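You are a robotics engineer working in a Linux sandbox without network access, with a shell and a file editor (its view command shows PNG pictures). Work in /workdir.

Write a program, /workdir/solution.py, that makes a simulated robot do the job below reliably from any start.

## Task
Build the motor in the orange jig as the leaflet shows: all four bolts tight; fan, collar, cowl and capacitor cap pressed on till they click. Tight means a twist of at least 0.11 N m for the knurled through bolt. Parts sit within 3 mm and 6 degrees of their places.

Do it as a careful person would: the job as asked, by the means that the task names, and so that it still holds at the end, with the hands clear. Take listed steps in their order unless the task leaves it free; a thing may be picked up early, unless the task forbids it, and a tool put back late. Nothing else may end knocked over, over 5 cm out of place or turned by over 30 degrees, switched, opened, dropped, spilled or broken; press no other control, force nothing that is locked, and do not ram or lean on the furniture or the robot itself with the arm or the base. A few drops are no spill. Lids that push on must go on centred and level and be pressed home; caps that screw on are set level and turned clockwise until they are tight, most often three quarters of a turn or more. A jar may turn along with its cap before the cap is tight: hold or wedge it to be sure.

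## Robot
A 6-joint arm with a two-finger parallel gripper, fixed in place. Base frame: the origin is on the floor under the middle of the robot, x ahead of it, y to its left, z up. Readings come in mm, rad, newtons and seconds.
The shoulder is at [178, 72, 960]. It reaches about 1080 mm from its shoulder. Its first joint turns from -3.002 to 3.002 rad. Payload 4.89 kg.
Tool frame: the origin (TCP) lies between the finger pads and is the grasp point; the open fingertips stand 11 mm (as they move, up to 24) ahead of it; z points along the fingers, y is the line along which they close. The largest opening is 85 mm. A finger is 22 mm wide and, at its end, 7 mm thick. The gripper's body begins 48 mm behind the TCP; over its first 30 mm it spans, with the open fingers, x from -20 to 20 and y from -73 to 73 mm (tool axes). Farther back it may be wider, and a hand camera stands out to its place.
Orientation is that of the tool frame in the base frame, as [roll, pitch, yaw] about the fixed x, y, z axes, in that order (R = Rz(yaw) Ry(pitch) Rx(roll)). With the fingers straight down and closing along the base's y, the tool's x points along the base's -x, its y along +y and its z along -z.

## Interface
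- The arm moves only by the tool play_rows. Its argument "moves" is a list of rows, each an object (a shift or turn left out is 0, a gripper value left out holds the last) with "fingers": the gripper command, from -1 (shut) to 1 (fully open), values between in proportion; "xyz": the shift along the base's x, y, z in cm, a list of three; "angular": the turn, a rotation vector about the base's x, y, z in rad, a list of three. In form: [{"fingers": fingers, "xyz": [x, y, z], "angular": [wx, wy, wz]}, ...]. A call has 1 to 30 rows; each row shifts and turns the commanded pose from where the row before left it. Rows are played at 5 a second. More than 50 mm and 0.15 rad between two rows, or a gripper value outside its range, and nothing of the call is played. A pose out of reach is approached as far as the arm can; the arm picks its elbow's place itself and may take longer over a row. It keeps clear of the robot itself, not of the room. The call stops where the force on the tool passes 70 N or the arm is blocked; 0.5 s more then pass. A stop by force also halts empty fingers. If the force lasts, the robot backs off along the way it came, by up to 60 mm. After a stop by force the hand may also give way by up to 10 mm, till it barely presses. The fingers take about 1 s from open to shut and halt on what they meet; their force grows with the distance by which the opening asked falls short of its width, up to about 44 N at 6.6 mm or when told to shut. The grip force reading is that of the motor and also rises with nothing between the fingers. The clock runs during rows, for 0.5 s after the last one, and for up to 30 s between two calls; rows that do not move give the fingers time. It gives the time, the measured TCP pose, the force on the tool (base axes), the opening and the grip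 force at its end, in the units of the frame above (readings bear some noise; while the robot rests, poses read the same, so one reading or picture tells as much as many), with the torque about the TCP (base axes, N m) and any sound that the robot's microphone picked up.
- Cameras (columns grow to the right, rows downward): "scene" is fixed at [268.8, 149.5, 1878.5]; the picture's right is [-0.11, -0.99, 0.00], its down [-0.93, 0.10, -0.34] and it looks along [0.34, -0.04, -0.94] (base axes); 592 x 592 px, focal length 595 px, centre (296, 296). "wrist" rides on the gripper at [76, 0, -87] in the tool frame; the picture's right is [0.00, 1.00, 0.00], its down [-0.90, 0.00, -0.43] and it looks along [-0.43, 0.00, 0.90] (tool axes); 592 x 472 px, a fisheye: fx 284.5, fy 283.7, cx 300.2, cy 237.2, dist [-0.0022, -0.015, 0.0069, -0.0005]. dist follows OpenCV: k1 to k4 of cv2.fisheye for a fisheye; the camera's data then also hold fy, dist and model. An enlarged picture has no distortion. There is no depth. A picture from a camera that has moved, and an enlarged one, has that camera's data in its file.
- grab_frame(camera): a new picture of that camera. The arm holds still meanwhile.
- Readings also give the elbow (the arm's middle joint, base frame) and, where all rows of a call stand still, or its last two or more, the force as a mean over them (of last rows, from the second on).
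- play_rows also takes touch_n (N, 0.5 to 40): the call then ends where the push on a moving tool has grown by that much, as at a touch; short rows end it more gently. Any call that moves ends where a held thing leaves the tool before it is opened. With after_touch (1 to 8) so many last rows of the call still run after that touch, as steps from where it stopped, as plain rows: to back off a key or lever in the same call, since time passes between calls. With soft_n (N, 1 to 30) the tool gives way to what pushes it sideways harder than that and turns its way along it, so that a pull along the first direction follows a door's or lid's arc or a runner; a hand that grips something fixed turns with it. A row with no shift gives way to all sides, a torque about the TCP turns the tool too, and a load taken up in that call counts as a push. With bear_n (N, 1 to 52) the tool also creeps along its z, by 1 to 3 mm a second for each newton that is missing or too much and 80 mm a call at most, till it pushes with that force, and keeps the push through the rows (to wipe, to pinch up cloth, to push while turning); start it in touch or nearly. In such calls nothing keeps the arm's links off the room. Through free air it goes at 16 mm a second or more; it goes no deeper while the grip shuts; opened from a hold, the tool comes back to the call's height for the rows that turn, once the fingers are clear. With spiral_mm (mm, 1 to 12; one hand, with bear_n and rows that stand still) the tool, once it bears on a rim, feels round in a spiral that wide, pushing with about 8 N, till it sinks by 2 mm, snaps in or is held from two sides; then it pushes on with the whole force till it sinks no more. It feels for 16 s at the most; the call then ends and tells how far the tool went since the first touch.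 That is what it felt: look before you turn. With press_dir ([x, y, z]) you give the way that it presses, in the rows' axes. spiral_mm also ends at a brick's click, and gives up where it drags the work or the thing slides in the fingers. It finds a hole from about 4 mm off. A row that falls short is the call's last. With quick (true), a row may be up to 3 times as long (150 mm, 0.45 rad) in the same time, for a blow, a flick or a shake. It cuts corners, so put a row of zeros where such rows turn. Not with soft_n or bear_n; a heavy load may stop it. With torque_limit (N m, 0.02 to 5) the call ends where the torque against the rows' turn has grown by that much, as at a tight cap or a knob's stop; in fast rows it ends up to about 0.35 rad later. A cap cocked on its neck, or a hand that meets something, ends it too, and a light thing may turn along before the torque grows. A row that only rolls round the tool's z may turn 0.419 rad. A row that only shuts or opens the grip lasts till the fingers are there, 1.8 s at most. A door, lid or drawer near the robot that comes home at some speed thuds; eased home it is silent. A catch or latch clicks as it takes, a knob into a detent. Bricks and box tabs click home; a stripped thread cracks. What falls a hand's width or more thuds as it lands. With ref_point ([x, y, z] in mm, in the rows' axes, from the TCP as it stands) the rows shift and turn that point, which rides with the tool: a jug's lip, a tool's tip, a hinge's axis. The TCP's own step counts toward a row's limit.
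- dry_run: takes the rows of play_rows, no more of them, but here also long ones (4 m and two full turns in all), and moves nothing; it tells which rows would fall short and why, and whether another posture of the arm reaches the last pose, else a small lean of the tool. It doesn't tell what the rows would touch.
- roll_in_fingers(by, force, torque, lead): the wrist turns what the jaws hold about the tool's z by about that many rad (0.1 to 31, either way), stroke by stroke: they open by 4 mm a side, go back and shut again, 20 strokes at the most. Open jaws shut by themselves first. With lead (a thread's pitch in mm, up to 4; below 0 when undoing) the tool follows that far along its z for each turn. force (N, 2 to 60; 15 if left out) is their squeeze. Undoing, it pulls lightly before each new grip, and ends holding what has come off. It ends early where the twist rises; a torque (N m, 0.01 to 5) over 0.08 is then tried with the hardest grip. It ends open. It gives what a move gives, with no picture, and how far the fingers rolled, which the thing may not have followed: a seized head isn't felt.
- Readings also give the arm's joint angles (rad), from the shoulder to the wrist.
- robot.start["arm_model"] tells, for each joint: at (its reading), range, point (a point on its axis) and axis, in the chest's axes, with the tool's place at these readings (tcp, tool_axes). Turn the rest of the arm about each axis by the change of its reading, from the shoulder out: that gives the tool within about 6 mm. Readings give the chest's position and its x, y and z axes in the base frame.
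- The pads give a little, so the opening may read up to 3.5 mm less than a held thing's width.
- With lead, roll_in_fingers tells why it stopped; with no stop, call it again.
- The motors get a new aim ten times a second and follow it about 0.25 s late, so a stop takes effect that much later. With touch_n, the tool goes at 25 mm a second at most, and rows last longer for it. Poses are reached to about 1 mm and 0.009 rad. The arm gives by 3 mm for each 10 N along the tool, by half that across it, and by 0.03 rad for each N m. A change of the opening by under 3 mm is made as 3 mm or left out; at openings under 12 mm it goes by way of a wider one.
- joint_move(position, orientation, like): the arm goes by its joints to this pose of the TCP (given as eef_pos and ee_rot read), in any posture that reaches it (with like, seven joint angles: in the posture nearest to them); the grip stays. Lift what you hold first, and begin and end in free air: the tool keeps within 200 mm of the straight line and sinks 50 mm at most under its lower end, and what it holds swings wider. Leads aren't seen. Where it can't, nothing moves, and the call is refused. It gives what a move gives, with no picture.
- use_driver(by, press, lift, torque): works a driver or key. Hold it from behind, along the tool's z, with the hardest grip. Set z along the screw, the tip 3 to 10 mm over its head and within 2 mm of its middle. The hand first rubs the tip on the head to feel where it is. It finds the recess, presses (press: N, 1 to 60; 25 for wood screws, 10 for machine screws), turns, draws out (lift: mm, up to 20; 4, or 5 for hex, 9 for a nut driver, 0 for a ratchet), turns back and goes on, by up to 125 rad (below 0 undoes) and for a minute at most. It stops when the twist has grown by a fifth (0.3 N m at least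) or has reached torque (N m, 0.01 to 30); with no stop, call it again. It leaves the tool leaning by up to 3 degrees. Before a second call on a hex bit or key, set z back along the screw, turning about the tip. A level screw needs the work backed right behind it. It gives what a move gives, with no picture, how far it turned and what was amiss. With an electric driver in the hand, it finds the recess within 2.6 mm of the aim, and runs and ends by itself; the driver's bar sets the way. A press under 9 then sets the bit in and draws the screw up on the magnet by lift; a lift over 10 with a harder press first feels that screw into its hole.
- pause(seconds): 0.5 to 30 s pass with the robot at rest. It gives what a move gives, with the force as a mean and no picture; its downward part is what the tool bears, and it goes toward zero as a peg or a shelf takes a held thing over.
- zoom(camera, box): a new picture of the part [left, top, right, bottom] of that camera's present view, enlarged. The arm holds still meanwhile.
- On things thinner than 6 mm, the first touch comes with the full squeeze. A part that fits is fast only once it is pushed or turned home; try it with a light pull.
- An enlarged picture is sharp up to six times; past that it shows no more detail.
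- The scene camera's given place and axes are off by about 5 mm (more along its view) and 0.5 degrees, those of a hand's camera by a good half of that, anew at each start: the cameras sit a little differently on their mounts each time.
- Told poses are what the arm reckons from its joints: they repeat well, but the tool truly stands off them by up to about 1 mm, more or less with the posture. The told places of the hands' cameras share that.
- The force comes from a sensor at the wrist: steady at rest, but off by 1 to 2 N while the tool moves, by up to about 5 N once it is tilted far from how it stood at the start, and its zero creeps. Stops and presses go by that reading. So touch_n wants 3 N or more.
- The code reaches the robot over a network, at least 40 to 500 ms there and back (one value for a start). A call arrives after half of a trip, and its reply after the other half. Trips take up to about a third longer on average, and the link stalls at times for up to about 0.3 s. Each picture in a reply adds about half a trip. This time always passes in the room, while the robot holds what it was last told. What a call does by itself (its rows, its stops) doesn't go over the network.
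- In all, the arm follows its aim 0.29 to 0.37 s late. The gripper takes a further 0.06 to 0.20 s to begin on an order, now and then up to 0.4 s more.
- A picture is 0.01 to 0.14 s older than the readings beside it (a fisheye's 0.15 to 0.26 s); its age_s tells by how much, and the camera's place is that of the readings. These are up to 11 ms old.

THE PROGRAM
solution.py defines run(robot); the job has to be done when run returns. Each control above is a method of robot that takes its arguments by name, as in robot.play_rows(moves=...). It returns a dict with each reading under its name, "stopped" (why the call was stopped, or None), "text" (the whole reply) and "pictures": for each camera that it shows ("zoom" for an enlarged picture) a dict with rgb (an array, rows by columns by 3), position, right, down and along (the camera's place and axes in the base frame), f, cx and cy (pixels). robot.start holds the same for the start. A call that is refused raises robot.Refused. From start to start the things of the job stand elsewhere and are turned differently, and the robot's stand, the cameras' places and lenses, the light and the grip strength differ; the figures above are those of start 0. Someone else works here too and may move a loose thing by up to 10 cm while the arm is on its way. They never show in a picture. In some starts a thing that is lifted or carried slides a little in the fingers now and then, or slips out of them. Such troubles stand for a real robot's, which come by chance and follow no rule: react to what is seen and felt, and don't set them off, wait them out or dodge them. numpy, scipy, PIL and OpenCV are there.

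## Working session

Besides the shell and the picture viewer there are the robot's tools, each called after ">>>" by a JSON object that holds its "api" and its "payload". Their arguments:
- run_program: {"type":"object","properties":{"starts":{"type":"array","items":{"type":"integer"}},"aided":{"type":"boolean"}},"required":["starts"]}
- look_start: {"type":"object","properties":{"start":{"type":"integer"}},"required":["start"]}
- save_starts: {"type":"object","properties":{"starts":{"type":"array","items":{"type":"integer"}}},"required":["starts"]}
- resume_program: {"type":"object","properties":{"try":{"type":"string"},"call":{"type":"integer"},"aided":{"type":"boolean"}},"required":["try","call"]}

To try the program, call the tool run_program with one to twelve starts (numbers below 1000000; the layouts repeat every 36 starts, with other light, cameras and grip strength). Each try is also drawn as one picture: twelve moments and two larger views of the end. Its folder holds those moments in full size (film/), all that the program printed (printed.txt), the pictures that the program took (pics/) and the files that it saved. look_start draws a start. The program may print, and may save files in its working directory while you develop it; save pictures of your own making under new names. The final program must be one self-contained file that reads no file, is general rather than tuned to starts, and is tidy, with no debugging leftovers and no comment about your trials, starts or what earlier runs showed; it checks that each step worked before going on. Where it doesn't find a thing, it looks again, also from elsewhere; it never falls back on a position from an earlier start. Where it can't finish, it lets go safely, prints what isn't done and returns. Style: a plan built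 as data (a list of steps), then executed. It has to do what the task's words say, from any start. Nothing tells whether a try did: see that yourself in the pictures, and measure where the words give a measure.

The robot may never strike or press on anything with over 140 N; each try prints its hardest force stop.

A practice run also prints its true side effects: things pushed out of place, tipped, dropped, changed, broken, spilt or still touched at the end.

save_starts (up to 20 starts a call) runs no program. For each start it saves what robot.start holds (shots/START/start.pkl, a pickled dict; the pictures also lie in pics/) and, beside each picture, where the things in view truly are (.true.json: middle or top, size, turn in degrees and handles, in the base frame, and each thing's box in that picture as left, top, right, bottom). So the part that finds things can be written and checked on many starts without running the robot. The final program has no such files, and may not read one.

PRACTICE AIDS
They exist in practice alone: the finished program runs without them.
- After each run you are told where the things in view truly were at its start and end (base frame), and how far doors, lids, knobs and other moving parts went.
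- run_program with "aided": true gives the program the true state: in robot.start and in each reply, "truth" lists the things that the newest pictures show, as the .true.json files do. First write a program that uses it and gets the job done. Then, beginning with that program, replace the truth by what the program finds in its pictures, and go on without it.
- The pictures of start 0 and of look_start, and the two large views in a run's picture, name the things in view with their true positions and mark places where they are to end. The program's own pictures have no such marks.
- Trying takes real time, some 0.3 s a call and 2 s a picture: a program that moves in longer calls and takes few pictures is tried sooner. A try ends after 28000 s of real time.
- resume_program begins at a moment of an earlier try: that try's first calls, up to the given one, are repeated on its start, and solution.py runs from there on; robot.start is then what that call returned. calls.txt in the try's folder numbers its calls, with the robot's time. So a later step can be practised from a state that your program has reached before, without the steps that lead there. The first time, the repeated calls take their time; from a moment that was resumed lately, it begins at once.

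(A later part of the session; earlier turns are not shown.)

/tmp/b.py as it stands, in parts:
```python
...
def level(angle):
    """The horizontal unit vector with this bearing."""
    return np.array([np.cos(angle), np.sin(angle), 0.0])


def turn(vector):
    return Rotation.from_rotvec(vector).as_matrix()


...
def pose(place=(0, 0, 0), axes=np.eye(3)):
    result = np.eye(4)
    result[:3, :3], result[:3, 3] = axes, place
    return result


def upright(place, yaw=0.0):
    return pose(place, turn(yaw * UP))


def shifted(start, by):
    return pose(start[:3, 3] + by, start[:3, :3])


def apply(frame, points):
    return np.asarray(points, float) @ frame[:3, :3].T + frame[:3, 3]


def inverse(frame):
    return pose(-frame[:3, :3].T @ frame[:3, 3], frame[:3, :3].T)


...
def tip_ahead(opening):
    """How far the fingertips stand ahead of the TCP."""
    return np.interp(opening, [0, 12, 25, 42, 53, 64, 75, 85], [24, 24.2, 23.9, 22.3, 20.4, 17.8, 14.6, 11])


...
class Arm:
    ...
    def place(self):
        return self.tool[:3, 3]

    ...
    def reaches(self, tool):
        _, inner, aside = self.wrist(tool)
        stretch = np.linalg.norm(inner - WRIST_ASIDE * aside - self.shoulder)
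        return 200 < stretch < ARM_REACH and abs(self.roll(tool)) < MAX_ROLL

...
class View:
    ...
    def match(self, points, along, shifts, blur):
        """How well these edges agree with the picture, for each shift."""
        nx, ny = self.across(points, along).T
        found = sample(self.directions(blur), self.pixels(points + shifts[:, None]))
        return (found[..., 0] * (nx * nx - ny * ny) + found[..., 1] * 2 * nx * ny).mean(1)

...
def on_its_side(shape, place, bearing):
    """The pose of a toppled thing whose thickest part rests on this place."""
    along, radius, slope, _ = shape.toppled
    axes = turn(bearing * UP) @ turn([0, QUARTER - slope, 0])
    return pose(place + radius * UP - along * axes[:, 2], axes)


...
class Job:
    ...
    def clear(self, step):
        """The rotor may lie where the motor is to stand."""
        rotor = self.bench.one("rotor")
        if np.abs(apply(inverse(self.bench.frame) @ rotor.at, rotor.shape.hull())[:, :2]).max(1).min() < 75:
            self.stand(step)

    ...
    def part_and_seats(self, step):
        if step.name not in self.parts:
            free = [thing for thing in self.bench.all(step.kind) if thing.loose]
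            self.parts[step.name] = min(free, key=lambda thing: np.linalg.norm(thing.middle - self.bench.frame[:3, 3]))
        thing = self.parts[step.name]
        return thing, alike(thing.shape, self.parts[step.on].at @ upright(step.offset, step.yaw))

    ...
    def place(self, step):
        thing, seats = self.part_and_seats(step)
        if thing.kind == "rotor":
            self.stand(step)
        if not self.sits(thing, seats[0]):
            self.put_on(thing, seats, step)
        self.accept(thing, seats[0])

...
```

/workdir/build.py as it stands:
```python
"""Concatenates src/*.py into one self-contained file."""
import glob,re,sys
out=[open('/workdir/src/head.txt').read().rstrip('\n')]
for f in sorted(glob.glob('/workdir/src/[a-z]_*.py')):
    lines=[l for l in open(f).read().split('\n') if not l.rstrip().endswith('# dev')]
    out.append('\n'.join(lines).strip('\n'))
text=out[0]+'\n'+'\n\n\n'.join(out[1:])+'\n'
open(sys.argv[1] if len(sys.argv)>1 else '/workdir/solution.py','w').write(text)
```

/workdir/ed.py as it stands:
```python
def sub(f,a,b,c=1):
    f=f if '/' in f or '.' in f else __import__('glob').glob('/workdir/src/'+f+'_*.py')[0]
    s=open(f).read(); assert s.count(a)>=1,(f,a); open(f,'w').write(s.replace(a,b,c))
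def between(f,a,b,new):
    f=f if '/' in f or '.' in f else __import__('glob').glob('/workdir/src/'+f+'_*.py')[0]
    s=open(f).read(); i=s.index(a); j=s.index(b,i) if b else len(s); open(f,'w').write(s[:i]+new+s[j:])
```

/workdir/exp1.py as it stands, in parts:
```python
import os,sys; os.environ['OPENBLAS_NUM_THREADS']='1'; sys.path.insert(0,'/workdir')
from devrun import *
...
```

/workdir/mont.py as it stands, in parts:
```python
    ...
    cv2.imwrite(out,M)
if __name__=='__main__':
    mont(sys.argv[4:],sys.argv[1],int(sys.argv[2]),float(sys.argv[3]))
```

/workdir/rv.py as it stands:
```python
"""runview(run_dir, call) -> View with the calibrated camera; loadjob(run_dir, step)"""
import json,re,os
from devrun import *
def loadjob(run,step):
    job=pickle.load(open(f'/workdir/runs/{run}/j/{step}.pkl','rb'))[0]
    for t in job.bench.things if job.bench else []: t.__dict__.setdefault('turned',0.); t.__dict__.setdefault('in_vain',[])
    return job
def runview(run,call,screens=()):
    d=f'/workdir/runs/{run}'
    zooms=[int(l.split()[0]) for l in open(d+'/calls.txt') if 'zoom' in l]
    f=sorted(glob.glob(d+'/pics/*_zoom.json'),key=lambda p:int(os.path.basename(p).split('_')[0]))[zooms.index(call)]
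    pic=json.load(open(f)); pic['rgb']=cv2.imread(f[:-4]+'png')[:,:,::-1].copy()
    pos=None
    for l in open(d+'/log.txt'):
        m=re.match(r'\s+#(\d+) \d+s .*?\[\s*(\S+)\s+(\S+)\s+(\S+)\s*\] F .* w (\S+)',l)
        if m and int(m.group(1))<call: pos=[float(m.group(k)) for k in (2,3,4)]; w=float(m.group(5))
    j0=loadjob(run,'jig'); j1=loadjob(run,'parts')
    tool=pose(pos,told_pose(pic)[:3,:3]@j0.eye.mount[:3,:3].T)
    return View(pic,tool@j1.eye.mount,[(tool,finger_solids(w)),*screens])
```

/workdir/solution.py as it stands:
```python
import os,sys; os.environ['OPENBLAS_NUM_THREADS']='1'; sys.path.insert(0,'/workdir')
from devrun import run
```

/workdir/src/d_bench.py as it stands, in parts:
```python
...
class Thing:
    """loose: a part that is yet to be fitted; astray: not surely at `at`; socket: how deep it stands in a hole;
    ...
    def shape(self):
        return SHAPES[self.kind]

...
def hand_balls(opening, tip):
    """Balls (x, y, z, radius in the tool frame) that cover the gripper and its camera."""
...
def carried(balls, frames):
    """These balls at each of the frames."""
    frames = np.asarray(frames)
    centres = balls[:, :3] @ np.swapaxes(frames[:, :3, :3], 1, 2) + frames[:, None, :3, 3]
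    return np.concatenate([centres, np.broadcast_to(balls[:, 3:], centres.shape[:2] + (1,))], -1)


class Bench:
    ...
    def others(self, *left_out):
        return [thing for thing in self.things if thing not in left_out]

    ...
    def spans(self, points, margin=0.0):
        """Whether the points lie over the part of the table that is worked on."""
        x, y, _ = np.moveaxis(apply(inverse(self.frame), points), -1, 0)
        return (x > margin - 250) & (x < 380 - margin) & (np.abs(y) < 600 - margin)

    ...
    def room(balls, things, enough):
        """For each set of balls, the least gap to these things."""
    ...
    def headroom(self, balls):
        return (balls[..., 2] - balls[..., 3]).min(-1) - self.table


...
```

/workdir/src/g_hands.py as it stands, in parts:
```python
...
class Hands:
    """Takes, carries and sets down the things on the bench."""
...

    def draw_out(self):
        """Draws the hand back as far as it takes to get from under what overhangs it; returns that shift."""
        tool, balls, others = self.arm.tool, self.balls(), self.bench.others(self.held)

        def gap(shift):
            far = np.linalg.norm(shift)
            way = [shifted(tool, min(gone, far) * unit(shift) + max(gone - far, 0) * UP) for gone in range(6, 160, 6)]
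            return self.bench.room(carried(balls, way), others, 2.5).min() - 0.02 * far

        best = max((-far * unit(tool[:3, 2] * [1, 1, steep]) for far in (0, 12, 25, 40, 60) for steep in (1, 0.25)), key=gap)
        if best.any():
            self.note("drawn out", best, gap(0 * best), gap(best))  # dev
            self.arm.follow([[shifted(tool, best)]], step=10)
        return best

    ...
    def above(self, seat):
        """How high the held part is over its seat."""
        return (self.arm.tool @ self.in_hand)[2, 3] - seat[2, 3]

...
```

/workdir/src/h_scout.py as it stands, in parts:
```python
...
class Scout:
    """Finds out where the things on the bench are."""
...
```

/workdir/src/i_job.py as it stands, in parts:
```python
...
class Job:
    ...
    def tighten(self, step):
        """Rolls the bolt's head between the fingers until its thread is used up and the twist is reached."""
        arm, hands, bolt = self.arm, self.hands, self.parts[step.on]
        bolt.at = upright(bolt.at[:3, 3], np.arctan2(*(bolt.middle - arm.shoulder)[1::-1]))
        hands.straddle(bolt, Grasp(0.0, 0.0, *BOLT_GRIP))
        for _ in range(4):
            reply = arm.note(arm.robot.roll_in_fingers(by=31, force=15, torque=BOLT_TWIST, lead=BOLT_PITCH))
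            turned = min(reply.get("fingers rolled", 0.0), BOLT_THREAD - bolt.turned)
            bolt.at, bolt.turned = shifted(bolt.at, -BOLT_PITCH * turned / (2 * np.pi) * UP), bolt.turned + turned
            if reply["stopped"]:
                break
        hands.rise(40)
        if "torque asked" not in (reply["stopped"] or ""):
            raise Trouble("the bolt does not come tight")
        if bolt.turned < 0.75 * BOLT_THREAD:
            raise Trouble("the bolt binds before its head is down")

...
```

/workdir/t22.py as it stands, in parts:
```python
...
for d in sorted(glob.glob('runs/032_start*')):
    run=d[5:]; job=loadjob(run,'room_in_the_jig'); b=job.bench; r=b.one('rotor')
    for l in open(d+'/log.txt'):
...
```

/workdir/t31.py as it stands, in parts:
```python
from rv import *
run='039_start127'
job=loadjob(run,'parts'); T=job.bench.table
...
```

```bash
cd /workdir; nproc; cat > audit.py <<'EOF'
"""kinematic audit: runs PLAN on recorded surveys with a fake robot; reports collisions with the model and troubles"""
import os; os.environ['OPENBLAS_NUM_THREADS']='1'
from rv import *
import collections
Hands.note=lambda self,*a: S['notes'].append(a[0]) if a[0] in('aside','drawn out') else None
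Hands.seen=lambda *a: None
Hands.travel,Hands.rise=__import__('devrun')._travel,__import__('devrun')._rise
i_job.print=lambda *a: S['out'].append(a[0])
S={}
class Refused(Exception): pass
def caller():
    f=sys._getframe(2); names=[]
    while f and len(names)<3:
        n=f.f_code.co_name
        if n not in('play','follow','move','shift','feel','fplay','<genexpr>'): names.append(n)
        f=f.f_back
    return '<'.join(names)
def fplay(arm,rows,**o):
    job=S['job']; h=job.hands; b=job.bench; who=caller(); worst=(9,None,None); stop=None
    if 'bear_n' in o: arm.clicks+=1; return None
    for r in rows:
        if 'fingers' in r:
            w=(r['fingers']+1)*42.5
            arm.opening=max(w,S.get('width',0)) if who.startswith('set_opening<take') else w
        d,s=np.array(r.get('xyz',[0,0,0]))*10,np.array(r.get('angular',[0,0,0]))
        assert np.linalg.norm(d)<=50 and np.linalg.norm(s)<=0.15,(who,d,s)
        n=int(max(np.linalg.norm(d)/6,np.linalg.norm(s)*20))+1; poses=[]
        for k in range(n):
            arm.tool=pose(arm.tool[:3,3]+d/n,turn(s/n)@arm.tool[:3,:3])
            if 'touch_n' in o and who.startswith('lower') and h.above(S['seat'])<0: arm.tool=shifted(arm.tool,-h.above(S['seat'])*UP); stop='touch'
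            if 'touch_n' in o and who.startswith('press') and arm.place[2]<S['floor']: stop='touch'
            poses.append(arm.tool)
            if stop: break
        if not arm.reaches(arm.tool): S['hits'].append((S['step'],who,'reach',-1))
        hand=carried(hand_balls(arm.opening,tip_ahead(arm.opening)),poses)
        target=S.get('target') if re.match('straddle|set_opening|take|let_go|press|trim<straddle|rise<tighten|rise<press',who) else None
        for t in b.others(h.held,target):
            g=b.room(hand,[t],3).min()
            if g<worst[0]: worst=(g,t.kind,'hand')
        if b.headroom(hand).min()<worst[0] and not who.startswith('take'): worst=(b.headroom(hand).min(),'table','hand')
        if h.held and not who.startswith('lower') and not (who.startswith('rise<take')) and not who.startswith('draw_out') and not who.startswith('take') and not who.startswith('set_op'):
            hull=apply(h.in_hand,h.held.shape.hull()); part=carried(np.c_[hull,np.zeros(len(hull))],poses)
            for t in b.others(h.held):
                g=b.room(part,[t],3).min()
                if g<worst[0]: worst=(g,t.kind,'part')
        if stop: break
    if worst[0]<0.2: S['hits'].append((S['step'],who,worst[2]+'/'+worst[1],round(float(worst[0]),1)))
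    return stop
Arm.play=fplay; Arm.rest=lambda *a: None
def locate(self,thing,span,propped=False): thing.astray=False; return True
Hands.locate=locate; Hands.drift=lambda *a: np.eye(4)
def check_hold(self,doubtful=False): self.held.at=self.arm.tool@self.in_hand
Hands.check_hold=check_hold
def find_again(self,thing,seat=None): thing.astray=False
Scout.find_again=find_again
_st,_lo,_pr=Hands.straddle,Hands.lower,Hands.press
def straddle(self,thing,grasp): S['target']=thing; S['width']=grasp.width; _st(self,thing,grasp)
def lower(self,seat,*a): S['seat']=seat; _lo(self,seat,*a)
def press(self,thing,seat): S['target']=thing; S['floor']=seat[2,3]+thing.shape.height+24; _pr(self,thing,seat)
Hands.straddle,Hands.lower,Hands.press=straddle,lower,press
class Robot:
    Refused=Refused
    def roll_in_fingers(self,**k): return {'fingers rolled':26,'stopped':'torque asked'}
def disturb(job,thing,rng,topple):
    b=job.bench
    for _ in range(200):
        d=rng.uniform(20,130 if topple else 100)*level(rng.uniform(0,6.28)); p=np.r_[(thing.middle+d)[:2],b.table]
        at=on_its_side(thing.shape,p,rng.uniform(0,6.28)) if thing.lying or topple and thing.shape.toppled else upright(p,rng.uniform(0,6.28))
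        hull=apply(at,thing.shape.hull())
        if b.spans(hull,30).all() and b.room(np.c_[hull,np.zeros(len(hull))],b.others(thing),9)>(0.5 if topple else 4) and all(b.room(np.c_[apply(t.at,t.shape.hull()),np.zeros(len(t.shape.hull()))],[Thing(thing.kind,at)],3)>0 for t in b.others(thing)):
            thing.at,thing.socket=at,0.; return
def trial(run,seed,mode):
    job=loadjob(run,'room_in_the_jig'); job.arm.robot=Robot(); job.arm.note=lambda r:r; job.troubles=(Trouble,); job.hands.as_taken=None
    S.clear(); S.update(job=job,hits=[],out=[],notes=[]); rng=np.random.default_rng(seed); ok=True
    for step in i_job.PLAN[2:]:
        S['step']=step.name
        if mode and step.kind and step.name!='rotor' and (mode=='drop' or step.kind not in('bolt','washer')):
            thing=job.bench.one('rotor') if step.action=='stand' else job.part_and_seats(step)[0]
            if not thing.socket or thing.kind=='bolt': disturb(job,thing,rng,mode=='drop')
        n=len(S['out']); i_job.TRIES=2
        if not job.do(step):
            ok=False; t=job.parts.get(step.name) or job.bench.one('rotor')
            pickle.dump((run,seed,mode,step.name),open('/tmp/lastfail.pkl','wb'))
            print('  FAIL',run,seed,step.name,S['out'][-1][-45:],'at',apply(inverse(job.bench.frame),t.middle).round(),'lying',t.lying,'r',round(np.linalg.norm((t.middle-job.arm.shoulder)[:2])),flush=True)
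            if job.hands.held: job.hands.held=None
            if step.action=='stand' or step.action=='clear': t.at=job.bench.one('rack').at@pose([0,0,RACK_FLOOR]); t.socket=48
            else: t.at,t.loose,t.astray=job.part_and_seats(step)[1][0],False,False; job.arm.clicks+=step.action=='press'
    hits=collections.OrderedDict()
    for st,who,what,g in S['hits']: hits[st,who,what]=min(g,hits.get((st,who,what),9))
    for k,g in hits.items(): print('  hit',run,seed,k,g,flush=True)
    return job
if __name__=='__main__':
    runs={}
    for d in sorted(glob.glob('runs/0[34][0-9]_start*/j/room_in_the_jig.pkl')):
        r=d.split('/')[1]
        if int(r[:3])>=37 and r!='039_start127': runs[int(r.split('start')[1])%36]=r
    mode=sys.argv[1] if sys.argv[1]!='plain' else None
    print(sorted(runs))
    for seed in range(int(sys.argv[2]),int(sys.argv[3])):
        for k in sorted(runs):
            t=time.time(); trial(runs[k],seed*100+k,mode); print(k,seed,'%.0fs'%(time.time()-t),dict(collections.Counter(S['notes'])),flush=True)
EOF
timeout 560 python3 audit.py plain 0 1 2>&1 | cut -c1-170 | head -80
```

```text
2
[0, 1, 2, 3, 4, 5, 6, 7, 8, 9, 10, 11, 12, 13, 14, 15, 16, 17, 18, 19]
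  hit 040_start144 0 ('rotor', 'travel<lower<lower', 'part/stator') -33.0
  hit 040_start144 0 ('sleeve', 'lower<lower<bring', 'hand/stator') -7.0
  hit 040_start144 0 ('sleeve', 'set_opening<release<let_go', 'hand/stator') -6.8
  hit 040_start144 0 ('sleeve', 'let_go<put_on<place', 'hand/stator') -1.9
  hit 040_start144 0 ('washer', 'lower<lower<bring', 'hand/bearing') -2.5
  hit 040_start144 0 ('bolt 4', 'set_opening<release<let_go', 'hand/rear shield') -1.0
  hit 040_start144 0 ('capacitor cap', 'press<press<press', 'hand/cowl') -0.5
0 0 12s {}
  hit 039_start109 1 ('rotor', 'travel<lower<lower', 'part/stator') -33.0
  hit 039_start109 1 ('sleeve', 'lower<lower<bring', 'hand/stator') -7.0
  hit 039_start109 1 ('sleeve', 'set_opening<release<let_go', 'hand/stator') -6.8
  hit 039_start109 1 ('sleeve', 'let_go<put_on<place', 'hand/stator') -1.9
  hit 039_start109 1 ('washer', 'lower<lower<bring', 'hand/bearing') -2.5
  hit 039_start109 1 ('bolt 4', 'set_opening<release<let_go', 'hand/rear shield') -1.0
  hit 039_start109 1 ('capacitor cap', 'press<press<press', 'hand/cowl') -0.5
1 0 12s {}
  hit 040_start146 2 ('rotor', 'travel<lower<lower', 'part/stator') -33.0
  hit 040_start146 2 ('sleeve', 'lower<lower<bring', 'hand/stator') -7.0
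  hit 040_start146 2 ('sleeve', 'set_opening<release<let_go', 'hand/stator') -6.8
  hit 040_start146 2 ('sleeve', 'let_go<put_on<place', 'hand/stator') -1.9
  hit 040_start146 2 ('washer', 'lower<lower<bring', 'hand/bearing') -2.5
  hit 040_start146 2 ('capacitor cap', 'press<press<press', 'hand/cowl') -0.5
2 0 15s {}
  hit 040_start3 3 ('rotor', 'travel<lower<lower', 'part/stator') -33.0
  hit 040_start3 3 ('sleeve', 'lower<lower<bring', 'hand/stator') -7.0
  hit 040_start3 3 ('sleeve', 'set_opening<release<let_go', 'hand/stator') -6.8
  hit 040_start3 3 ('sleeve', 'let_go<put_on<place', 'hand/stator') -1.9
  hit 040_start3 3 ('washer', 'lower<lower<bring', 'hand/bearing') -2.5
  hit 040_start3 3 ('bolt 4', 'set_opening<release<let_go', 'hand/rear shield') -1.0
  hit 040_start3 3 ('capacitor cap', 'press<press<press', 'hand/cowl') -0.5
3 0 12s {}
  hit 040_start148 4 ('rotor', 'travel<lower<lower', 'part/stator') -33.0
  hit 040_start148 4 ('sleeve', 'lower<lower<bring', 'hand/stator') -7.0
  hit 040_start148 4 ('sleeve', 'set_opening<release<let_go', 'hand/stator') -6.8
  hit 040_start148 4 ('sleeve', 'let_go<put_on<place', 'hand/stator') -1.9
  hit 040_start148 4 ('washer', 'lower<lower<bring', 'hand/bearing') -2.5
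  hit 040_start148 4 ('bolt 4', 'set_opening<release<let_go', 'hand/rear shield') -1.0
  hit 040_start148 4 ('capacitor cap', 'press<press<press', 'hand/cowl') -0.5
4 0 13s {}
  hit 039_start113 5 ('rotor', 'travel<lower<lower', 'part/stator') -33.0
  hit 039_start113 5 ('sleeve', 'lower<lower<bring', 'hand/stator') -7.0
  hit 039_start113 5 ('sleeve', 'set_opening<release<let_go', 'hand/stator') -6.8
  hit 039_start113 5 ('sleeve', 'let_go<put_on<place', 'hand/stator') -1.9
  hit 039_start113 5 ('washer', 'lower<lower<bring', 'hand/bearing') -2.5
  hit 039_start113 5 ('bolt 4', 'set_opening<release<let_go', 'hand/rear shield') -1.0
  hit 039_start113 5 ('capacitor cap', 'press<press<press', 'hand/cowl') -0.5
5 0 13s {}
  hit 040_start150 6 ('room in the jig', 'straddle<straddle<take', 'hand/jig') -0.1
  hit 040_start150 6 ('rotor', 'travel<lower<lower', 'part/stator') -33.0
  hit 040_start150 6 ('sleeve', 'lower<lower<bring', 'hand/stator') -7.0
  hit 040_start150 6 ('sleeve', 'set_opening<release<let_go', 'hand/stator') -6.8
  hit 040_start150 6 ('sleeve', 'let_go<put_on<place', 'hand/stator') -1.9
  hit 040_start150 6 ('washer', 'lower<lower<bring', 'hand/bearing') -2.5
  hit 040_start150 6 ('bolt 4', 'set_opening<release<let_go', 'hand/rear shield') -1.0
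  hit 040_start150 6 ('capacitor cap', 'press<press<press', 'hand/cowl') -0.5
6 0 12s {}
  hit 039_start115 7 ('rotor', 'travel<lower<lower', 'part/stator') -33.0
  hit 039_start115 7 ('sleeve', 'lower<lower<bring', 'hand/stator') -7.0
  hit 039_start115 7 ('sleeve', 'set_opening<release<let_go', 'hand/stator') -6.8
  hit 039_start115 7 ('sleeve', 'let_go<put_on<place', 'hand/stator') -1.9
  hit 039_start115 7 ('washer', 'lower<lower<bring', 'hand/bearing') -2.5
  hit 039_start115 7 ('capacitor cap', 'press<press<press', 'hand/cowl') -0.5
7 0 13s {}
  hit 040_start8 8 ('rotor', 'travel<lower<lower', 'part/stator') -33.0
  hit 040_start8 8 ('sleeve', 'lower<lower<bring', 'hand/stator') -7.0
  hit 040_start8 8 ('sleeve', 'set_opening<release<let_go', 'hand/stator') -6.8
  hit 040_start8 8 ('sleeve', 'let_go<put_on<place', 'hand/stator') -1.9
  hit 040_start8 8 ('washer', 'lower<lower<bring', 'hand/bearing') -2.5
  hit 040_start8 8 ('bolt 4', 'set_opening<release<let_go', 'hand/rear shield') -1.0
  hit 040_start8 8 ('capacitor cap', 'press<press<press', 'hand/cowl') -0.5
8 0 12s {}
  hit 040_start153 9 ('rotor', 'travel<lower<lower', 'part/stator') -33.0
  hit 040_start153 9 ('sleeve', 'lower<lower<bring', 'hand/stator') -7.0
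  hit 040_start153 9 ('sleeve', 'set_opening<release<let_go', 'hand/stator') -6.8
  hit 040_start153 9 ('sleeve', 'let_go<put_on<place', 'hand/stator') -1.9
  hit 040_start153 9 ('washer', 'lower<lower<bring', 'hand/bearing') -2.5
  hit 040_start153 9 ('bolt 2', 'set_opening<release<let_go', 'hand/rear shield') -1.0
  hit 040_start153 9 ('bolt 4', 'set_opening<release<let_go', 'hand/rear shield') -1.0
  hit 040_start153 9 ('capacitor cap', 'press<press<press', 'hand/cowl') -0.5
```

```bash
cd /workdir; python3 - <<'EOF'
from ed import *
sub('audit.py',"    for k,g in hits.items(): print('  hit',run,seed,k,g,flush=True)","""    for k,g in hits.items():
        if not (k[0]=='rotor' and k[2]=='part/stator' and 'lower' in k[1] or k[0]=='sleeve' and k[2]=='hand/stator' and re.match('lower|set_op|let_go',k[1]) and g>-7.5
                or k[0]=='washer' and k[2]=='hand/bearing' and g>-2.6 or k[2]=='hand/rear shield' and 'release' in k[1] and g>-1.1 or 'press<press' in k[1] and g>-.6): print('  hit',run,seed,k,g,flush=True)""")
EOF
cp -r src /tmp/src_audit; nohup sh -c 'python3 audit.py plain 0 1 > /tmp/a_plain.txt 2>&1; python3 audit.py move 1 3 > /tmp/a_move.txt 2>&1; python3 audit.py drop 1 3 > /tmp/a_drop.txt 2>&1' >/dev/null 2>&1 &
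python3 build.py; python3 -c "import solution"; grep -n "dev\|\.note(\"\|seen(" solution.py; wc solution.py; awk 'length>130' solution.py | wc -l; cp solution.py old/built_041.py
```

```text
 1809 11563 92436 solution.py
2
```

>>> {"api": "run_program", "payload": {"starts": [163,145,147,149,151,152,154,155,158,160,162]}}

```text
start 163: the program ran to its end; ended at 1171 s after 425 calls; force stops 0; side effects: none; picture: runs/041_start163/film.png
truly, at the start (base frame, mm): front end shield middle [599.0, -48.0, 749.0], turned 7.0 degrees; ball bearing middle [656.0, -522.0, 744.0], turned 107.0 degrees; teal motor stator middle [780.0, -96.0, 777.0], turned 132.0 degrees; motor rotor middle [634.0, -282.0, 760.0], turned -94.0 degrees; brass spacer sleeve middle [693.0, -254.0, 749.0], turned 59.0 degrees; ball bearing middle [686.0, -405.0, 744.0], turned -127.0 degrees; red fibre washer middle [506.0, -494.0, 755.0], turned -66.0 degrees; rear end shield middle [601.0, 111.0, 750.0], turned -150.0 degrees; white run capacitor middle [624.0, -451.0, 767.0], turned 15.0 degrees; knurled through bolt middle [760.0, -396.0, 790.0], turned -90.0 degrees; knurled through bolt middle [760.0, -428.0, 790.0], turned -90.0 degrees; knurled through bolt middle [760.0, -460.0, 790.0], turned -90.0 degrees; knurled through bolt middle [760.0, -492.0, 790.0], turned -90.0 degrees; white cooling fan middle [548.0, -193.0, 751.0], turned -79.0 degrees; black fan collar middle [631.0, -367.0, 744.0], turned 83.0 degrees; teal fan cowl middle [851.0, 154.0, 769.0], turned -85.0 degrees
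truly, at the end (base frame, mm): front end shield middle [670.0, -180.0, 783.0], turned 0.0 degrees; teal motor stator middle [670.0, -191.0, 819.0], turned -89.0 degrees; rear end shield middle [670.0, -180.0, 860.0], turned -180.0 degrees; white run capacitor middle [671.0, -244.0, 818.0], turned 150.0 degrees; knurled through bolt middle [703.0, -213.0, 824.0], turned -76.0 degrees; knurled through bolt middle [703.0, -147.0, 824.0], turned -73.0 degrees; knurled through bolt middle [637.0, -147.0, 824.0], turned -66.0 degrees; knurled through bolt middle [637.0, -213.0, 824.0], turned -87.0 degrees; white cooling fan middle [670.0, -180.0, 884.0], turned -78.0 degrees; teal fan cowl middle [670.0, -180.0, 882.0], turned -90.0 degrees; black capacitor cap middle [671.0, -244.0, 846.0], turned -171.0 degrees; motor leaflet middle [986.0, -184.0, 873.0], turned -88.0 degrees; washer rest middle [506.0, -494.0, 747.0], turned -66.0 degrees
sleeve: the sleeve is not where it was
The motor is built.

start 145: the program ran to its end; ended at 1232 s after 430 calls; force stops 0; side effects: none; picture: runs/041_start145/film.png
truly, at the start (base frame, mm): front end shield middle [312.0, 525.0, 749.0], turned -60.0 degrees; ball bearing middle [347.0, 610.0, 744.0], turned 49.0 degrees; teal motor stator middle [442.0, 708.0, 777.0], turned 55.0 degrees; motor rotor middle [589.0, 352.0, 760.0], turned 115.0 degrees; brass spacer sleeve middle [857.0, 438.0, 749.0], turned 61.0 degrees; ball bearing middle [666.0, 573.0, 744.0], turned 36.0 degrees; red fibre washer middle [738.0, 279.0, 755.0], turned -56.0 degrees; rear end shield middle [182.0, 691.0, 750.0], turned -39.0 degrees; white run capacitor middle [684.0, 189.0, 767.0], turned -62.0 degrees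; knurled through bolt middle [711.0, 434.0, 790.0], turned -45.0 degrees; knurled through bolt middle [734.0, 412.0, 790.0], turned -45.0 degrees; knurled through bolt middle [757.0, 389.0, 790.0], turned -45.0 degrees; knurled through bolt middle [779.0, 366.0, 790.0], turned -45.0 degrees; white cooling fan middle [434.0, 360.0, 751.0], turned -45.0 degrees; black fan collar middle [474.0, 426.0, 744.0], turned -10.0 degrees; teal fan cowl middle [309.0, 821.0, 769.0], turned -119.0 degrees
truly, at the end (base frame, mm): front end shield middle [495.0, 523.0, 783.0], turned -45.0 degrees; teal motor stator middle [503.0, 515.0, 819.0], turned -45.0 degrees; rear end shield middle [495.0, 523.0, 860.0], turned -46.0 degrees; white run capacitor middle [540.0, 479.0, 818.0], turned 74.0 degrees; knurled through bolt middle [542.0, 523.0, 824.0], turned -9.0 degrees; knurled through bolt middle [495.0, 570.0, 824.0], turned -7.0 degrees; knurled through bolt middle [448.0, 524.0, 824.0], turned -1.0 degrees; knurled through bolt middle [495.0, 477.0, 824.0], turned -45.0 degrees; white cooling fan middle [495.0, 523.0, 884.0], turned -30.0 degrees; teal fan cowl middle [495.0, 523.0, 882.0], turned -135.0 degrees; black capacitor cap middle [540.0, 479.0, 846.0], turned 38.0 degrees; washer rest middle [738.0, 279.0, 747.0], turned -56.0 degrees; motor leaflet middle [695.0, 805.0, 873.0], turned -42.0 degrees
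The motor is built.

start 147: the program ran to its end; ended at 1255 s after 458 calls; force stops 0; side effects: none; picture: runs/041_start147/film.png
truly, at the start (base frame, mm): front end shield middle [308.0, 516.0, 749.0], turned 133.0 degrees; ball bearing middle [442.0, 392.0, 744.0], turned -148.0 degrees; teal motor stator middle [448.0, 587.0, 777.0], turned -52.0 degrees; motor rotor middle [655.0, 168.0, 760.0], turned -109.0 degrees; brass spacer sleeve middle [606.0, 395.0, 749.0], turned -17.0 degrees; ball bearing middle [678.0, 352.0, 744.0], turned 94.0 degrees; red fibre washer middle [591.0, 203.0, 755.0], turned -40.0 degrees; rear end shield middle [267.0, 649.0, 750.0], turned -165.0 degrees; white run capacitor middle [531.0, 354.0, 767.0], turned 18.0 degrees; knurled through bolt middle [747.0, 399.0, 790.0], turned -45.0 degrees; knurled through bolt middle [769.0, 376.0, 790.0], turned -45.0 degrees; knurled through bolt middle [792.0, 354.0, 790.0], turned -45.0 degrees; knurled through bolt middle [815.0, 331.0, 790.0], turned -45.0 degrees; white cooling fan middle [629.0, 536.0, 751.0], turned -60.0 degrees; black fan collar middle [795.0, 480.0, 744.0], turned 125.0 degrees; teal fan cowl middle [308.0, 821.0, 769.0], turned 69.0 degrees
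truly, at the end (base frame, mm): front end shield middle [530.0, 488.0, 783.0], turned 135.0 degrees; teal motor stator middle [539.0, 480.0, 819.0], turned -45.0 degrees; rear end shield middle [531.0, 488.0, 860.0], turned 135.0 degrees; white run capacitor middle [575.0, 444.0, 818.0], turned 124.0 degrees; knurled through bolt middle [577.0, 488.0, 824.0], turned -14.0 degrees; knurled through bolt middle [530.0, 535.0, 824.0], turned 5.0 degrees; knurled through bolt middle [484.0, 488.0, 824.0], turned 11.0 degrees; knurled through bolt middle [530.0, 441.0, 824.0], turned -51.0 degrees; white cooling fan middle [531.0, 488.0, 884.0], turned 166.0 degrees; teal fan cowl middle [531.0, 488.0, 882.0], turned 45.0 degrees; black capacitor cap middle [575.0, 444.0, 846.0], turned -95.0 degrees; washer rest middle [591.0, 203.0, 747.0], turned -40.0 degrees; motor leaflet middle [744.0, 737.0, 873.0], turned -50.0 degrees
collar: a part slipped out of the fingers
The motor is built.

start 149: the program ran to its end; ended at 1183 s after 394 calls; force stops 0; side effects: none; picture: runs/041_start149/film.png
truly, at the start (base frame, mm): front end shield middle [372.0, 898.0, 749.0], turned -150.0 degrees; ball bearing middle [782.0, 375.0, 744.0], turned 31.0 degrees; teal motor stator middle [406.0, 706.0, 777.0], turned 88.0 degrees; motor rotor middle [891.0, 337.0, 760.0], turned -26.0 degrees; brass spacer sleeve middle [565.0, 459.0, 749.0], turned 133.0 degrees; ball bearing middle [750.0, 276.0, 744.0], turned 103.0 degrees; red fibre washer middle [703.0, 231.0, 755.0], turned -41.0 degrees; rear end shield middle [426.0, 506.0, 750.0], turned 134.0 degrees; white run capacitor middle [712.0, 423.0, 767.0], turned 147.0 degrees; knurled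 through bolt middle [747.0, 470.0, 790.0], turned -45.0 degrees; knurled through bolt middle [769.0, 447.0, 790.0], turned -45.0 degrees; knurled through bolt middle [792.0, 424.0, 790.0], turned -45.0 degrees; knurled through bolt middle [815.0, 402.0, 790.0], turned -45.0 degrees; white cooling fan middle [625.0, 354.0, 751.0], turned 164.0 degrees; black fan collar middle [669.0, 652.0, 744.0], turned -33.0 degrees; teal fan cowl middle [218.0, 776.0, 769.0], turned -109.0 degrees
truly, at the end (base frame, mm): teal motor stator middle [538.0, 550.0, 819.0], turned -46.0 degrees; rear end shield middle [530.0, 558.0, 860.0], turned 135.0 degrees; knurled through bolt middle [577.0, 558.0, 824.0], turned -14.0 degrees; knurled through bolt middle [531.0, 605.0, 824.0], turned 13.0 degrees; knurled through bolt middle [484.0, 559.0, 824.0], turned 2.0 degrees; knurled through bolt middle [530.0, 512.0, 824.0], turned -45.0 degrees; white cooling fan middle [531.0, 559.0, 884.0], turned -166.0 degrees; teal fan cowl middle [530.0, 558.0, 882.0], turned -135.0 degrees; black capacitor cap middle [575.0, 514.0, 846.0], turned 47.0 degrees; motor leaflet middle [726.0, 804.0, 873.0], turned -40.0 degrees; washer rest middle [703.0, 231.0, 747.0], turned -41.0 degrees
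The motor is built.

start 151: the program ran to its end; ended at 1203 s after 428 calls; force stops 0; side effects: none; picture: runs/041_start151/film.png
truly, at the start (base frame, mm): front end shield middle [307.0, 594.0, 749.0], turned 12.0 degrees; ball bearing middle [651.0, 260.0, 744.0], turned 85.0 degrees; teal motor stator middle [376.0, 745.0, 777.0], turned 96.0 degrees; motor rotor middle [605.0, 654.0, 760.0], turned -162.0 degrees; brass spacer sleeve middle [769.0, 504.0, 749.0], turned 168.0 degrees; ball bearing middle [688.0, 548.0, 744.0], turned 100.0 degrees; red fibre washer middle [539.0, 243.0, 755.0], turned -57.0 degrees; rear end shield middle [164.0, 728.0, 750.0], turned -19.0 degrees; white run capacitor middle [657.0, 604.0, 767.0], turned 129.0 degrees; knurled through bolt middle [676.0, 470.0, 790.0], turned -45.0 degrees; knurled through bolt middle [699.0, 447.0, 790.0], turned -45.0 degrees; knurled through bolt middle [721.0, 424.0, 790.0], turned -45.0 degrees; knurled through bolt middle [744.0, 402.0, 790.0], turned -45.0 degrees; white cooling fan middle [766.0, 305.0, 751.0], turned 5.0 degrees; black fan collar middle [515.0, 623.0, 744.0], turned -107.0 degrees; teal fan cowl middle [314.0, 943.0, 769.0], turned -152.0 degrees
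truly, at the end (base frame, mm): teal motor stator middle [467.0, 551.0, 819.0], turned -45.0 degrees; rear end shield middle [460.0, 559.0, 860.0], turned -45.0 degrees; knurled through bolt middle [506.0, 558.0, 824.0], turned -6.0 degrees; knurled through bolt middle [459.0, 605.0, 824.0], turned 0.0 degrees; knurled through bolt middle [413.0, 559.0, 824.0], turned 9.0 degrees; knurled through bolt middle [459.0, 512.0, 824.0], turned -38.0 degrees; white cooling fan middle [460.0, 559.0, 884.0], turned 35.0 degrees; teal fan cowl middle [460.0, 559.0, 882.0], turned -135.0 degrees; black capacitor cap middle [504.0, 514.0, 846.0], turned -8.0 degrees; motor leaflet middle [691.0, 774.0, 873.0], turned -48.0 degrees; washer rest middle [539.0, 243.0, 747.0], turned -57.0 degrees
rear shield: the rear shield is not where it was
The motor is built.

start 152: the program ran to its end; ended at 1255 s after 428 calls; force stops 0; side effects: none; picture: runs/041_start152/film.png
truly, at the start (base frame, mm): front end shield middle [455.0, 592.0, 749.0], turned -18.0 degrees; ball bearing middle [726.0, 348.0, 744.0], turned -161.0 degrees; teal motor stator middle [537.0, 713.0, 777.0], turned -62.0 degrees; motor rotor middle [536.0, 381.0, 760.0], turned -178.0 degrees; brass spacer sleeve middle [684.0, 539.0, 749.0], turned 141.0 degrees; ball bearing middle [660.0, 308.0, 744.0], turned -70.0 degrees; red fibre washer middle [785.0, 226.0, 755.0], turned -56.0 degrees; rear end shield middle [307.0, 668.0, 750.0], turned 169.0 degrees; white run capacitor middle [416.0, 428.0, 767.0], turned -88.0 degrees; knurled through bolt middle [782.0, 434.0, 790.0], turned -45.0 degrees; knurled through bolt middle [805.0, 412.0, 790.0], turned -45.0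 degrees; knurled through bolt middle [827.0, 389.0, 790.0], turned -45.0 degrees; knurled through bolt middle [850.0, 366.0, 790.0], turned -45.0 degrees; white cooling fan middle [858.0, 177.0, 751.0], turned -42.0 degrees; black fan collar middle [784.0, 356.0, 744.0], turned 47.0 degrees; teal fan cowl middle [360.0, 821.0, 769.0], turned 132.0 degrees
truly, at the end (base frame, mm): teal motor stator middle [573.0, 515.0, 819.0], turned -45.0 degrees; rear end shield middle [566.0, 524.0, 860.0], turned 135.0 degrees; knurled through bolt middle [612.0, 524.0, 824.0], turned -13.0 degrees; knurled through bolt middle [565.0, 570.0, 824.0], turned 15.0 degrees; knurled through bolt middle [519.0, 523.0, 824.0], turned 12.0 degrees; knurled through bolt middle [566.0, 477.0, 824.0], turned -47.0 degrees; white cooling fan middle [566.0, 523.0, 884.0], turned -12.0 degrees; teal fan cowl middle [566.0, 524.0, 882.0], turned 135.0 degrees; black capacitor cap middle [610.0, 479.0, 846.0], turned -64.0 degrees; motor leaflet middle [748.0, 809.0, 873.0], turned -48.0 degrees
The motor is built.

start 154: the program ran to its end; ended at 1368 s after 460 calls; force stops 0; side effects: none; picture: runs/041_start154/film.png
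truly, at the start (base frame, mm): front end shield middle [158.0, 565.0, 749.0], turned 116.0 degrees; ball bearing middle [347.0, 474.0, 744.0], turned 18.0 degrees; teal motor stator middle [309.0, 636.0, 777.0], turned 26.0 degrees; motor rotor middle [695.0, 202.0, 760.0], turned 80.0 degrees; brass spacer sleeve middle [492.0, 257.0, 749.0], turned 124.0 degrees; ball bearing middle [593.0, 284.0, 744.0], turned 98.0 degrees; red fibre washer middle [572.0, 172.0, 755.0], turned -50.0 degrees; rear end shield middle [83.0, 733.0, 750.0], turned -84.0 degrees; white run capacitor middle [630.0, 323.0, 767.0], turned 91.0 degrees; knurled through bolt middle [641.0, 434.0, 790.0], turned -45.0 degrees; knurled through bolt middle [663.0, 412.0, 790.0], turned -45.0 degrees; knurled through bolt middle [686.0, 389.0, 790.0], turned -45.0 degrees; knurled through bolt middle [709.0, 366.0, 790.0], turned -45.0 degrees; white cooling fan middle [391.0, 387.0, 751.0], turned 150.0 degrees; black fan collar middle [657.0, 519.0, 744.0], turned 38.0 degrees; teal fan cowl middle [359.0, 874.0, 769.0], turned -128.0 degrees
truly, at the end (base frame, mm): front end shield middle [424.0, 523.0, 783.0], turned 134.0 degrees; teal motor stator middle [432.0, 516.0, 819.0], turned -45.0 degrees; rear end shield middle [424.0, 523.0, 860.0], turned -135.0 degrees; white run capacitor middle [469.0, 479.0, 818.0], turned -149.0 degrees; knurled through bolt middle [471.0, 523.0, 824.0], turned -4.0 degrees; knurled through bolt middle [425.0, 570.0, 824.0], turned -2.0 degrees; knurled through bolt middle [378.0, 524.0, 824.0], turned 3.0 degrees; knurled through bolt middle [424.0, 477.0, 824.0], turned -36.0 degrees; white cooling fan middle [424.0, 523.0, 884.0], turned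 165.0 degrees; teal fan cowl middle [424.0, 523.0, 882.0], turned -136.0 degrees; black capacitor cap middle [469.0, 479.0, 846.0], turned 169.0 degrees; motor leaflet middle [681.0, 740.0, 873.0], turned -47.0 degrees; washer rest middle [572.0, 172.0, 747.0], turned -50.0 degrees
rear shield: a part slipped out of the fingers
The motor is built.

start 155: the program ran to its end; ended at 1197 s after 435 calls; force stops 0; side effects: none; picture: runs/041_start155/film.png
truly, at the start (base frame, mm): front end shield middle [343.0, 434.0, 749.0], turned 138.0 degrees; ball bearing middle [602.0, 446.0, 744.0], turned -52.0 degrees; teal motor stator middle [384.0, 652.0, 777.0], turned 165.0 degrees; motor rotor middle [830.0, 204.0, 760.0], turned 156.0 degrees; brass spacer sleeve middle [725.0, 445.0, 749.0], turned -13.0 degrees; ball bearing middle [494.0, 265.0, 744.0], turned -58.0 degrees; red fibre washer middle [541.0, 171.0, 755.0], turned -49.0 degrees; rear end shield middle [148.0, 683.0, 750.0], turned -151.0 degrees; white run capacitor middle [802.0, 324.0, 767.0], turned -115.0 degrees; knurled through bolt middle [711.0, 363.0, 790.0], turned -45.0 degrees; knurled through bolt middle [734.0, 341.0, 790.0], turned -45.0 degrees; knurled through bolt middle [757.0, 318.0, 790.0], turned -45.0 degrees; knurled through bolt middle [779.0, 296.0, 790.0], turned -45.0 degrees; white cooling fan middle [629.0, 294.0, 751.0], turned 165.0 degrees; black fan collar middle [758.0, 402.0, 744.0], turned -143.0 degrees; teal fan cowl middle [327.0, 862.0, 769.0], turned -114.0 degrees
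truly, at the end (base frame, mm): front end shield middle [495.0, 453.0, 783.0], turned 135.0 degrees; teal motor stator middle [504.0, 445.0, 819.0], turned -45.0 degrees; rear end shield middle [496.0, 453.0, 860.0], turned 136.0 degrees; white run capacitor middle [541.0, 409.0, 818.0], turned -25.0 degrees; knurled through bolt middle [542.0, 453.0, 824.0], turned -12.0 degrees; knurled through bolt middle [495.0, 499.0, 824.0], turned 12.0 degrees; knurled through bolt middle [449.0, 452.0, 824.0], turned -2.0 degrees; knurled through bolt middle [496.0, 406.0, 824.0], turned -44.0 degrees; white cooling fan middle [496.0, 453.0, 884.0], turned -179.0 degrees; teal fan cowl middle [496.0, 453.0, 882.0], turned -135.0 degrees; black capacitor cap middle [541.0, 409.0, 846.0], turned 180.0 degrees; motor leaflet middle [730.0, 647.0, 873.0], turned -47.0 degrees; washer rest middle [541.0, 171.0, 747.0], turned -49.0 degrees
The motor is built.

start 158: the program ran to its end; ended at 1191 s after 446 calls; force stops 0; side effects: none; picture: runs/041_start158/film.png
truly, at the start (base frame, mm): front end shield middle [404.0, 578.0, 749.0], turned 85.0 degrees; ball bearing middle [435.0, 458.0, 744.0], turned -131.0 degrees; teal motor stator middle [462.0, 812.0, 777.0], turned 134.0 degrees; motor rotor middle [553.0, 451.0, 760.0], turned -139.0 degrees; brass spacer sleeve middle [840.0, 375.0, 749.0], turned -86.0 degrees; ball bearing middle [530.0, 383.0, 744.0], turned -128.0 degrees; red fibre washer middle [678.0, 364.0, 755.0], turned -19.0 degrees; rear end shield middle [205.0, 774.0, 750.0], turned -15.0 degrees; white run capacitor middle [660.0, 488.0, 767.0], turned 70.0 degrees; knurled through bolt middle [747.0, 540.0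, 790.0], turned -45.0 degrees; knurled through bolt middle [769.0, 518.0, 790.0], turned -45.0 degrees; knurled through bolt middle [792.0, 495.0, 790.0], turned -45.0 degrees; knurled through bolt middle [815.0, 472.0, 790.0], turned -45.0 degrees; white cooling fan middle [762.0, 285.0, 751.0], turned 133.0 degrees; black fan collar middle [767.0, 409.0, 744.0], turned 73.0 degrees; teal fan cowl middle [333.0, 958.0, 769.0], turned -165.0 degrees
truly, at the end (base frame, mm): front end shield middle [530.0, 629.0, 783.0], turned 45.0 degrees; teal motor stator middle [538.0, 621.0, 819.0], turned -44.0 degrees; rear end shield middle [530.0, 629.0, 860.0], turned -44.0 degrees; white run capacitor middle [574.0, 585.0, 818.0], turned 175.0 degrees; knurled through bolt middle [577.0, 630.0, 824.0], turned -4.0 degrees; knurled through bolt middle [530.0, 676.0, 824.0], turned -6.0 degrees; knurled through bolt middle [484.0, 629.0, 824.0], turned 7.0 degrees; knurled through bolt middle [531.0, 583.0, 824.0], turned -43.0 degrees; white cooling fan middle [530.0, 629.0, 884.0], turned 162.0 degrees; teal fan cowl middle [530.0, 629.0, 882.0], turned 136.0 degrees; black capacitor cap middle [574.0, 585.0, 846.0], turned -1.0 degrees; motor leaflet middle [737.0, 811.0, 873.0], turned -39.0 degrees; washer rest middle [678.0, 364.0, 747.0], turned -19.0 degrees
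cowl: a part slipped out of the fingers
The motor is built.

start 160: the program ran to its end; ended at 1170 s after 434 calls; force stops 0; side effects: none; picture: runs/041_start160/film.png
truly, at the start (base frame, mm): front end shield middle [462.0, 486.0, 749.0], turned -75.0 degrees; ball bearing middle [702.0, 582.0, 744.0], turned -109.0 degrees; teal motor stator middle [516.0, 740.0, 777.0], turned -46.0 degrees; motor rotor middle [969.0, 492.0, 760.0], turned -12.0 degrees; brass spacer sleeve middle [830.0, 362.0, 749.0], turned 140.0 degrees; ball bearing middle [669.0, 304.0, 744.0], turned -118.0 degrees; red fibre washer middle [749.0, 267.0, 755.0], turned -74.0 degrees; rear end shield middle [305.0, 709.0, 750.0], turned -60.0 degrees; white run capacitor middle [718.0, 378.0, 767.0], turned 87.0 degrees; knurled through bolt middle [817.0, 470.0, 790.0], turned -45.0 degrees; knurled through bolt middle [840.0, 447.0, 790.0], turned -45.0 degrees; knurled through bolt middle [863.0, 424.0, 790.0], turned -45.0 degrees; knurled through bolt middle [885.0, 402.0, 790.0], turned -45.0 degrees; white cooling fan middle [651.0, 430.0, 751.0], turned 141.0 degrees; black fan collar middle [696.0, 496.0, 744.0], turned -104.0 degrees; teal fan cowl middle [367.0, 850.0, 769.0], turned 34.0 degrees
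truly, at the end (base frame, mm): front end shield middle [601.0, 559.0, 783.0], turned -45.0 degrees; teal motor stator middle [610.0, 551.0, 819.0], turned -45.0 degrees; rear end shield middle [602.0, 559.0, 860.0], turned -46.0 degrees; white run capacitor middle [646.0, 514.0, 818.0], turned -154.0 degrees; knurled through bolt middle [648.0, 558.0, 824.0], turned 5.0 degrees; knurled through bolt middle [602.0, 605.0, 824.0], turned 17.0 degrees; knurled through bolt middle [555.0, 559.0, 824.0], turned 14.0 degrees; knurled through bolt middle [601.0, 512.0, 824.0], turned -44.0 degrees; white cooling fan middle [602.0, 559.0, 884.0], turned 141.0 degrees; teal fan cowl middle [602.0, 559.0, 882.0], turned 44.0 degrees; black capacitor cap middle [646.0, 514.0, 846.0], turned 8.0 degrees; motor leaflet middle [805.0, 785.0, 873.0], turned -43.0 degrees; washer rest middle [749.0, 267.0, 747.0], turned -74.0 degrees
The motor is built.

start 162: the program ran to its end; ended at 1187 s after 461 calls; force stops 0; side effects: none; picture: runs/041_start162/film.png
truly, at the start (base frame, mm): front end shield middle [437.0, 507.0, 749.0], turned -89.0 degrees; ball bearing middle [807.0, 288.0, 744.0], turned -131.0 degrees; teal motor stator middle [459.0, 710.0, 777.0], turned 73.0 degrees; motor rotor middle [666.0, 259.0, 760.0], turned 65.0 degrees; brass spacer sleeve middle [914.0, 262.0, 749.0], turned -128.0 degrees; ball bearing middle [788.0, 523.0, 744.0], turned 53.0 degrees; red fibre washer middle [722.0, 219.0, 755.0], turned -48.0 degrees; rear end shield middle [303.0, 600.0, 750.0], turned -97.0 degrees; white run capacitor middle [680.0, 565.0, 767.0], turned -129.0 degrees; knurled through bolt middle [817.0, 399.0, 790.0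], turned -45.0 degrees; knurled through bolt middle [840.0, 376.0, 790.0], turned -45.0 degrees; knurled through bolt middle [863.0, 354.0, 790.0], turned -45.0 degrees; knurled through bolt middle [885.0, 331.0, 790.0], turned -45.0 degrees; white cooling fan middle [681.0, 420.0, 751.0], turned 7.0 degrees; black fan collar middle [739.0, 347.0, 744.0], turned 46.0 degrees; teal fan cowl middle [332.0, 822.0, 769.0], turned -12.0 degrees
truly, at the end (base frame, mm): front end shield middle [602.0, 488.0, 783.0], turned -135.0 degrees; teal motor stator middle [610.0, 480.0, 819.0], turned -45.0 degrees; rear end shield middle [602.0, 488.0, 860.0], turned -135.0 degrees; white run capacitor middle [647.0, 443.0, 818.0], turned 85.0 degrees; knurled through bolt middle [648.0, 488.0, 824.0], turned -16.0 degrees; knurled through bolt middle [602.0, 535.0, 824.0], turned -16.0 degrees; knurled through bolt middle [555.0, 488.0, 824.0], turned -9.0 degrees; knurled through bolt middle [602.0, 441.0, 824.0], turned -49.0 degrees; white cooling fan middle [602.0, 488.0, 884.0], turned -102.0 degrees; teal fan cowl middle [602.0, 488.0, 882.0], turned -45.0 degrees; black capacitor cap middle [647.0, 443.0, 846.0], turned 116.0 degrees; motor leaflet middle [844.0, 671.0, 873.0], turned -44.0 degrees; washer rest middle [722.0, 219.0, 747.0], turned -48.0 degrees
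The motor is built.
```

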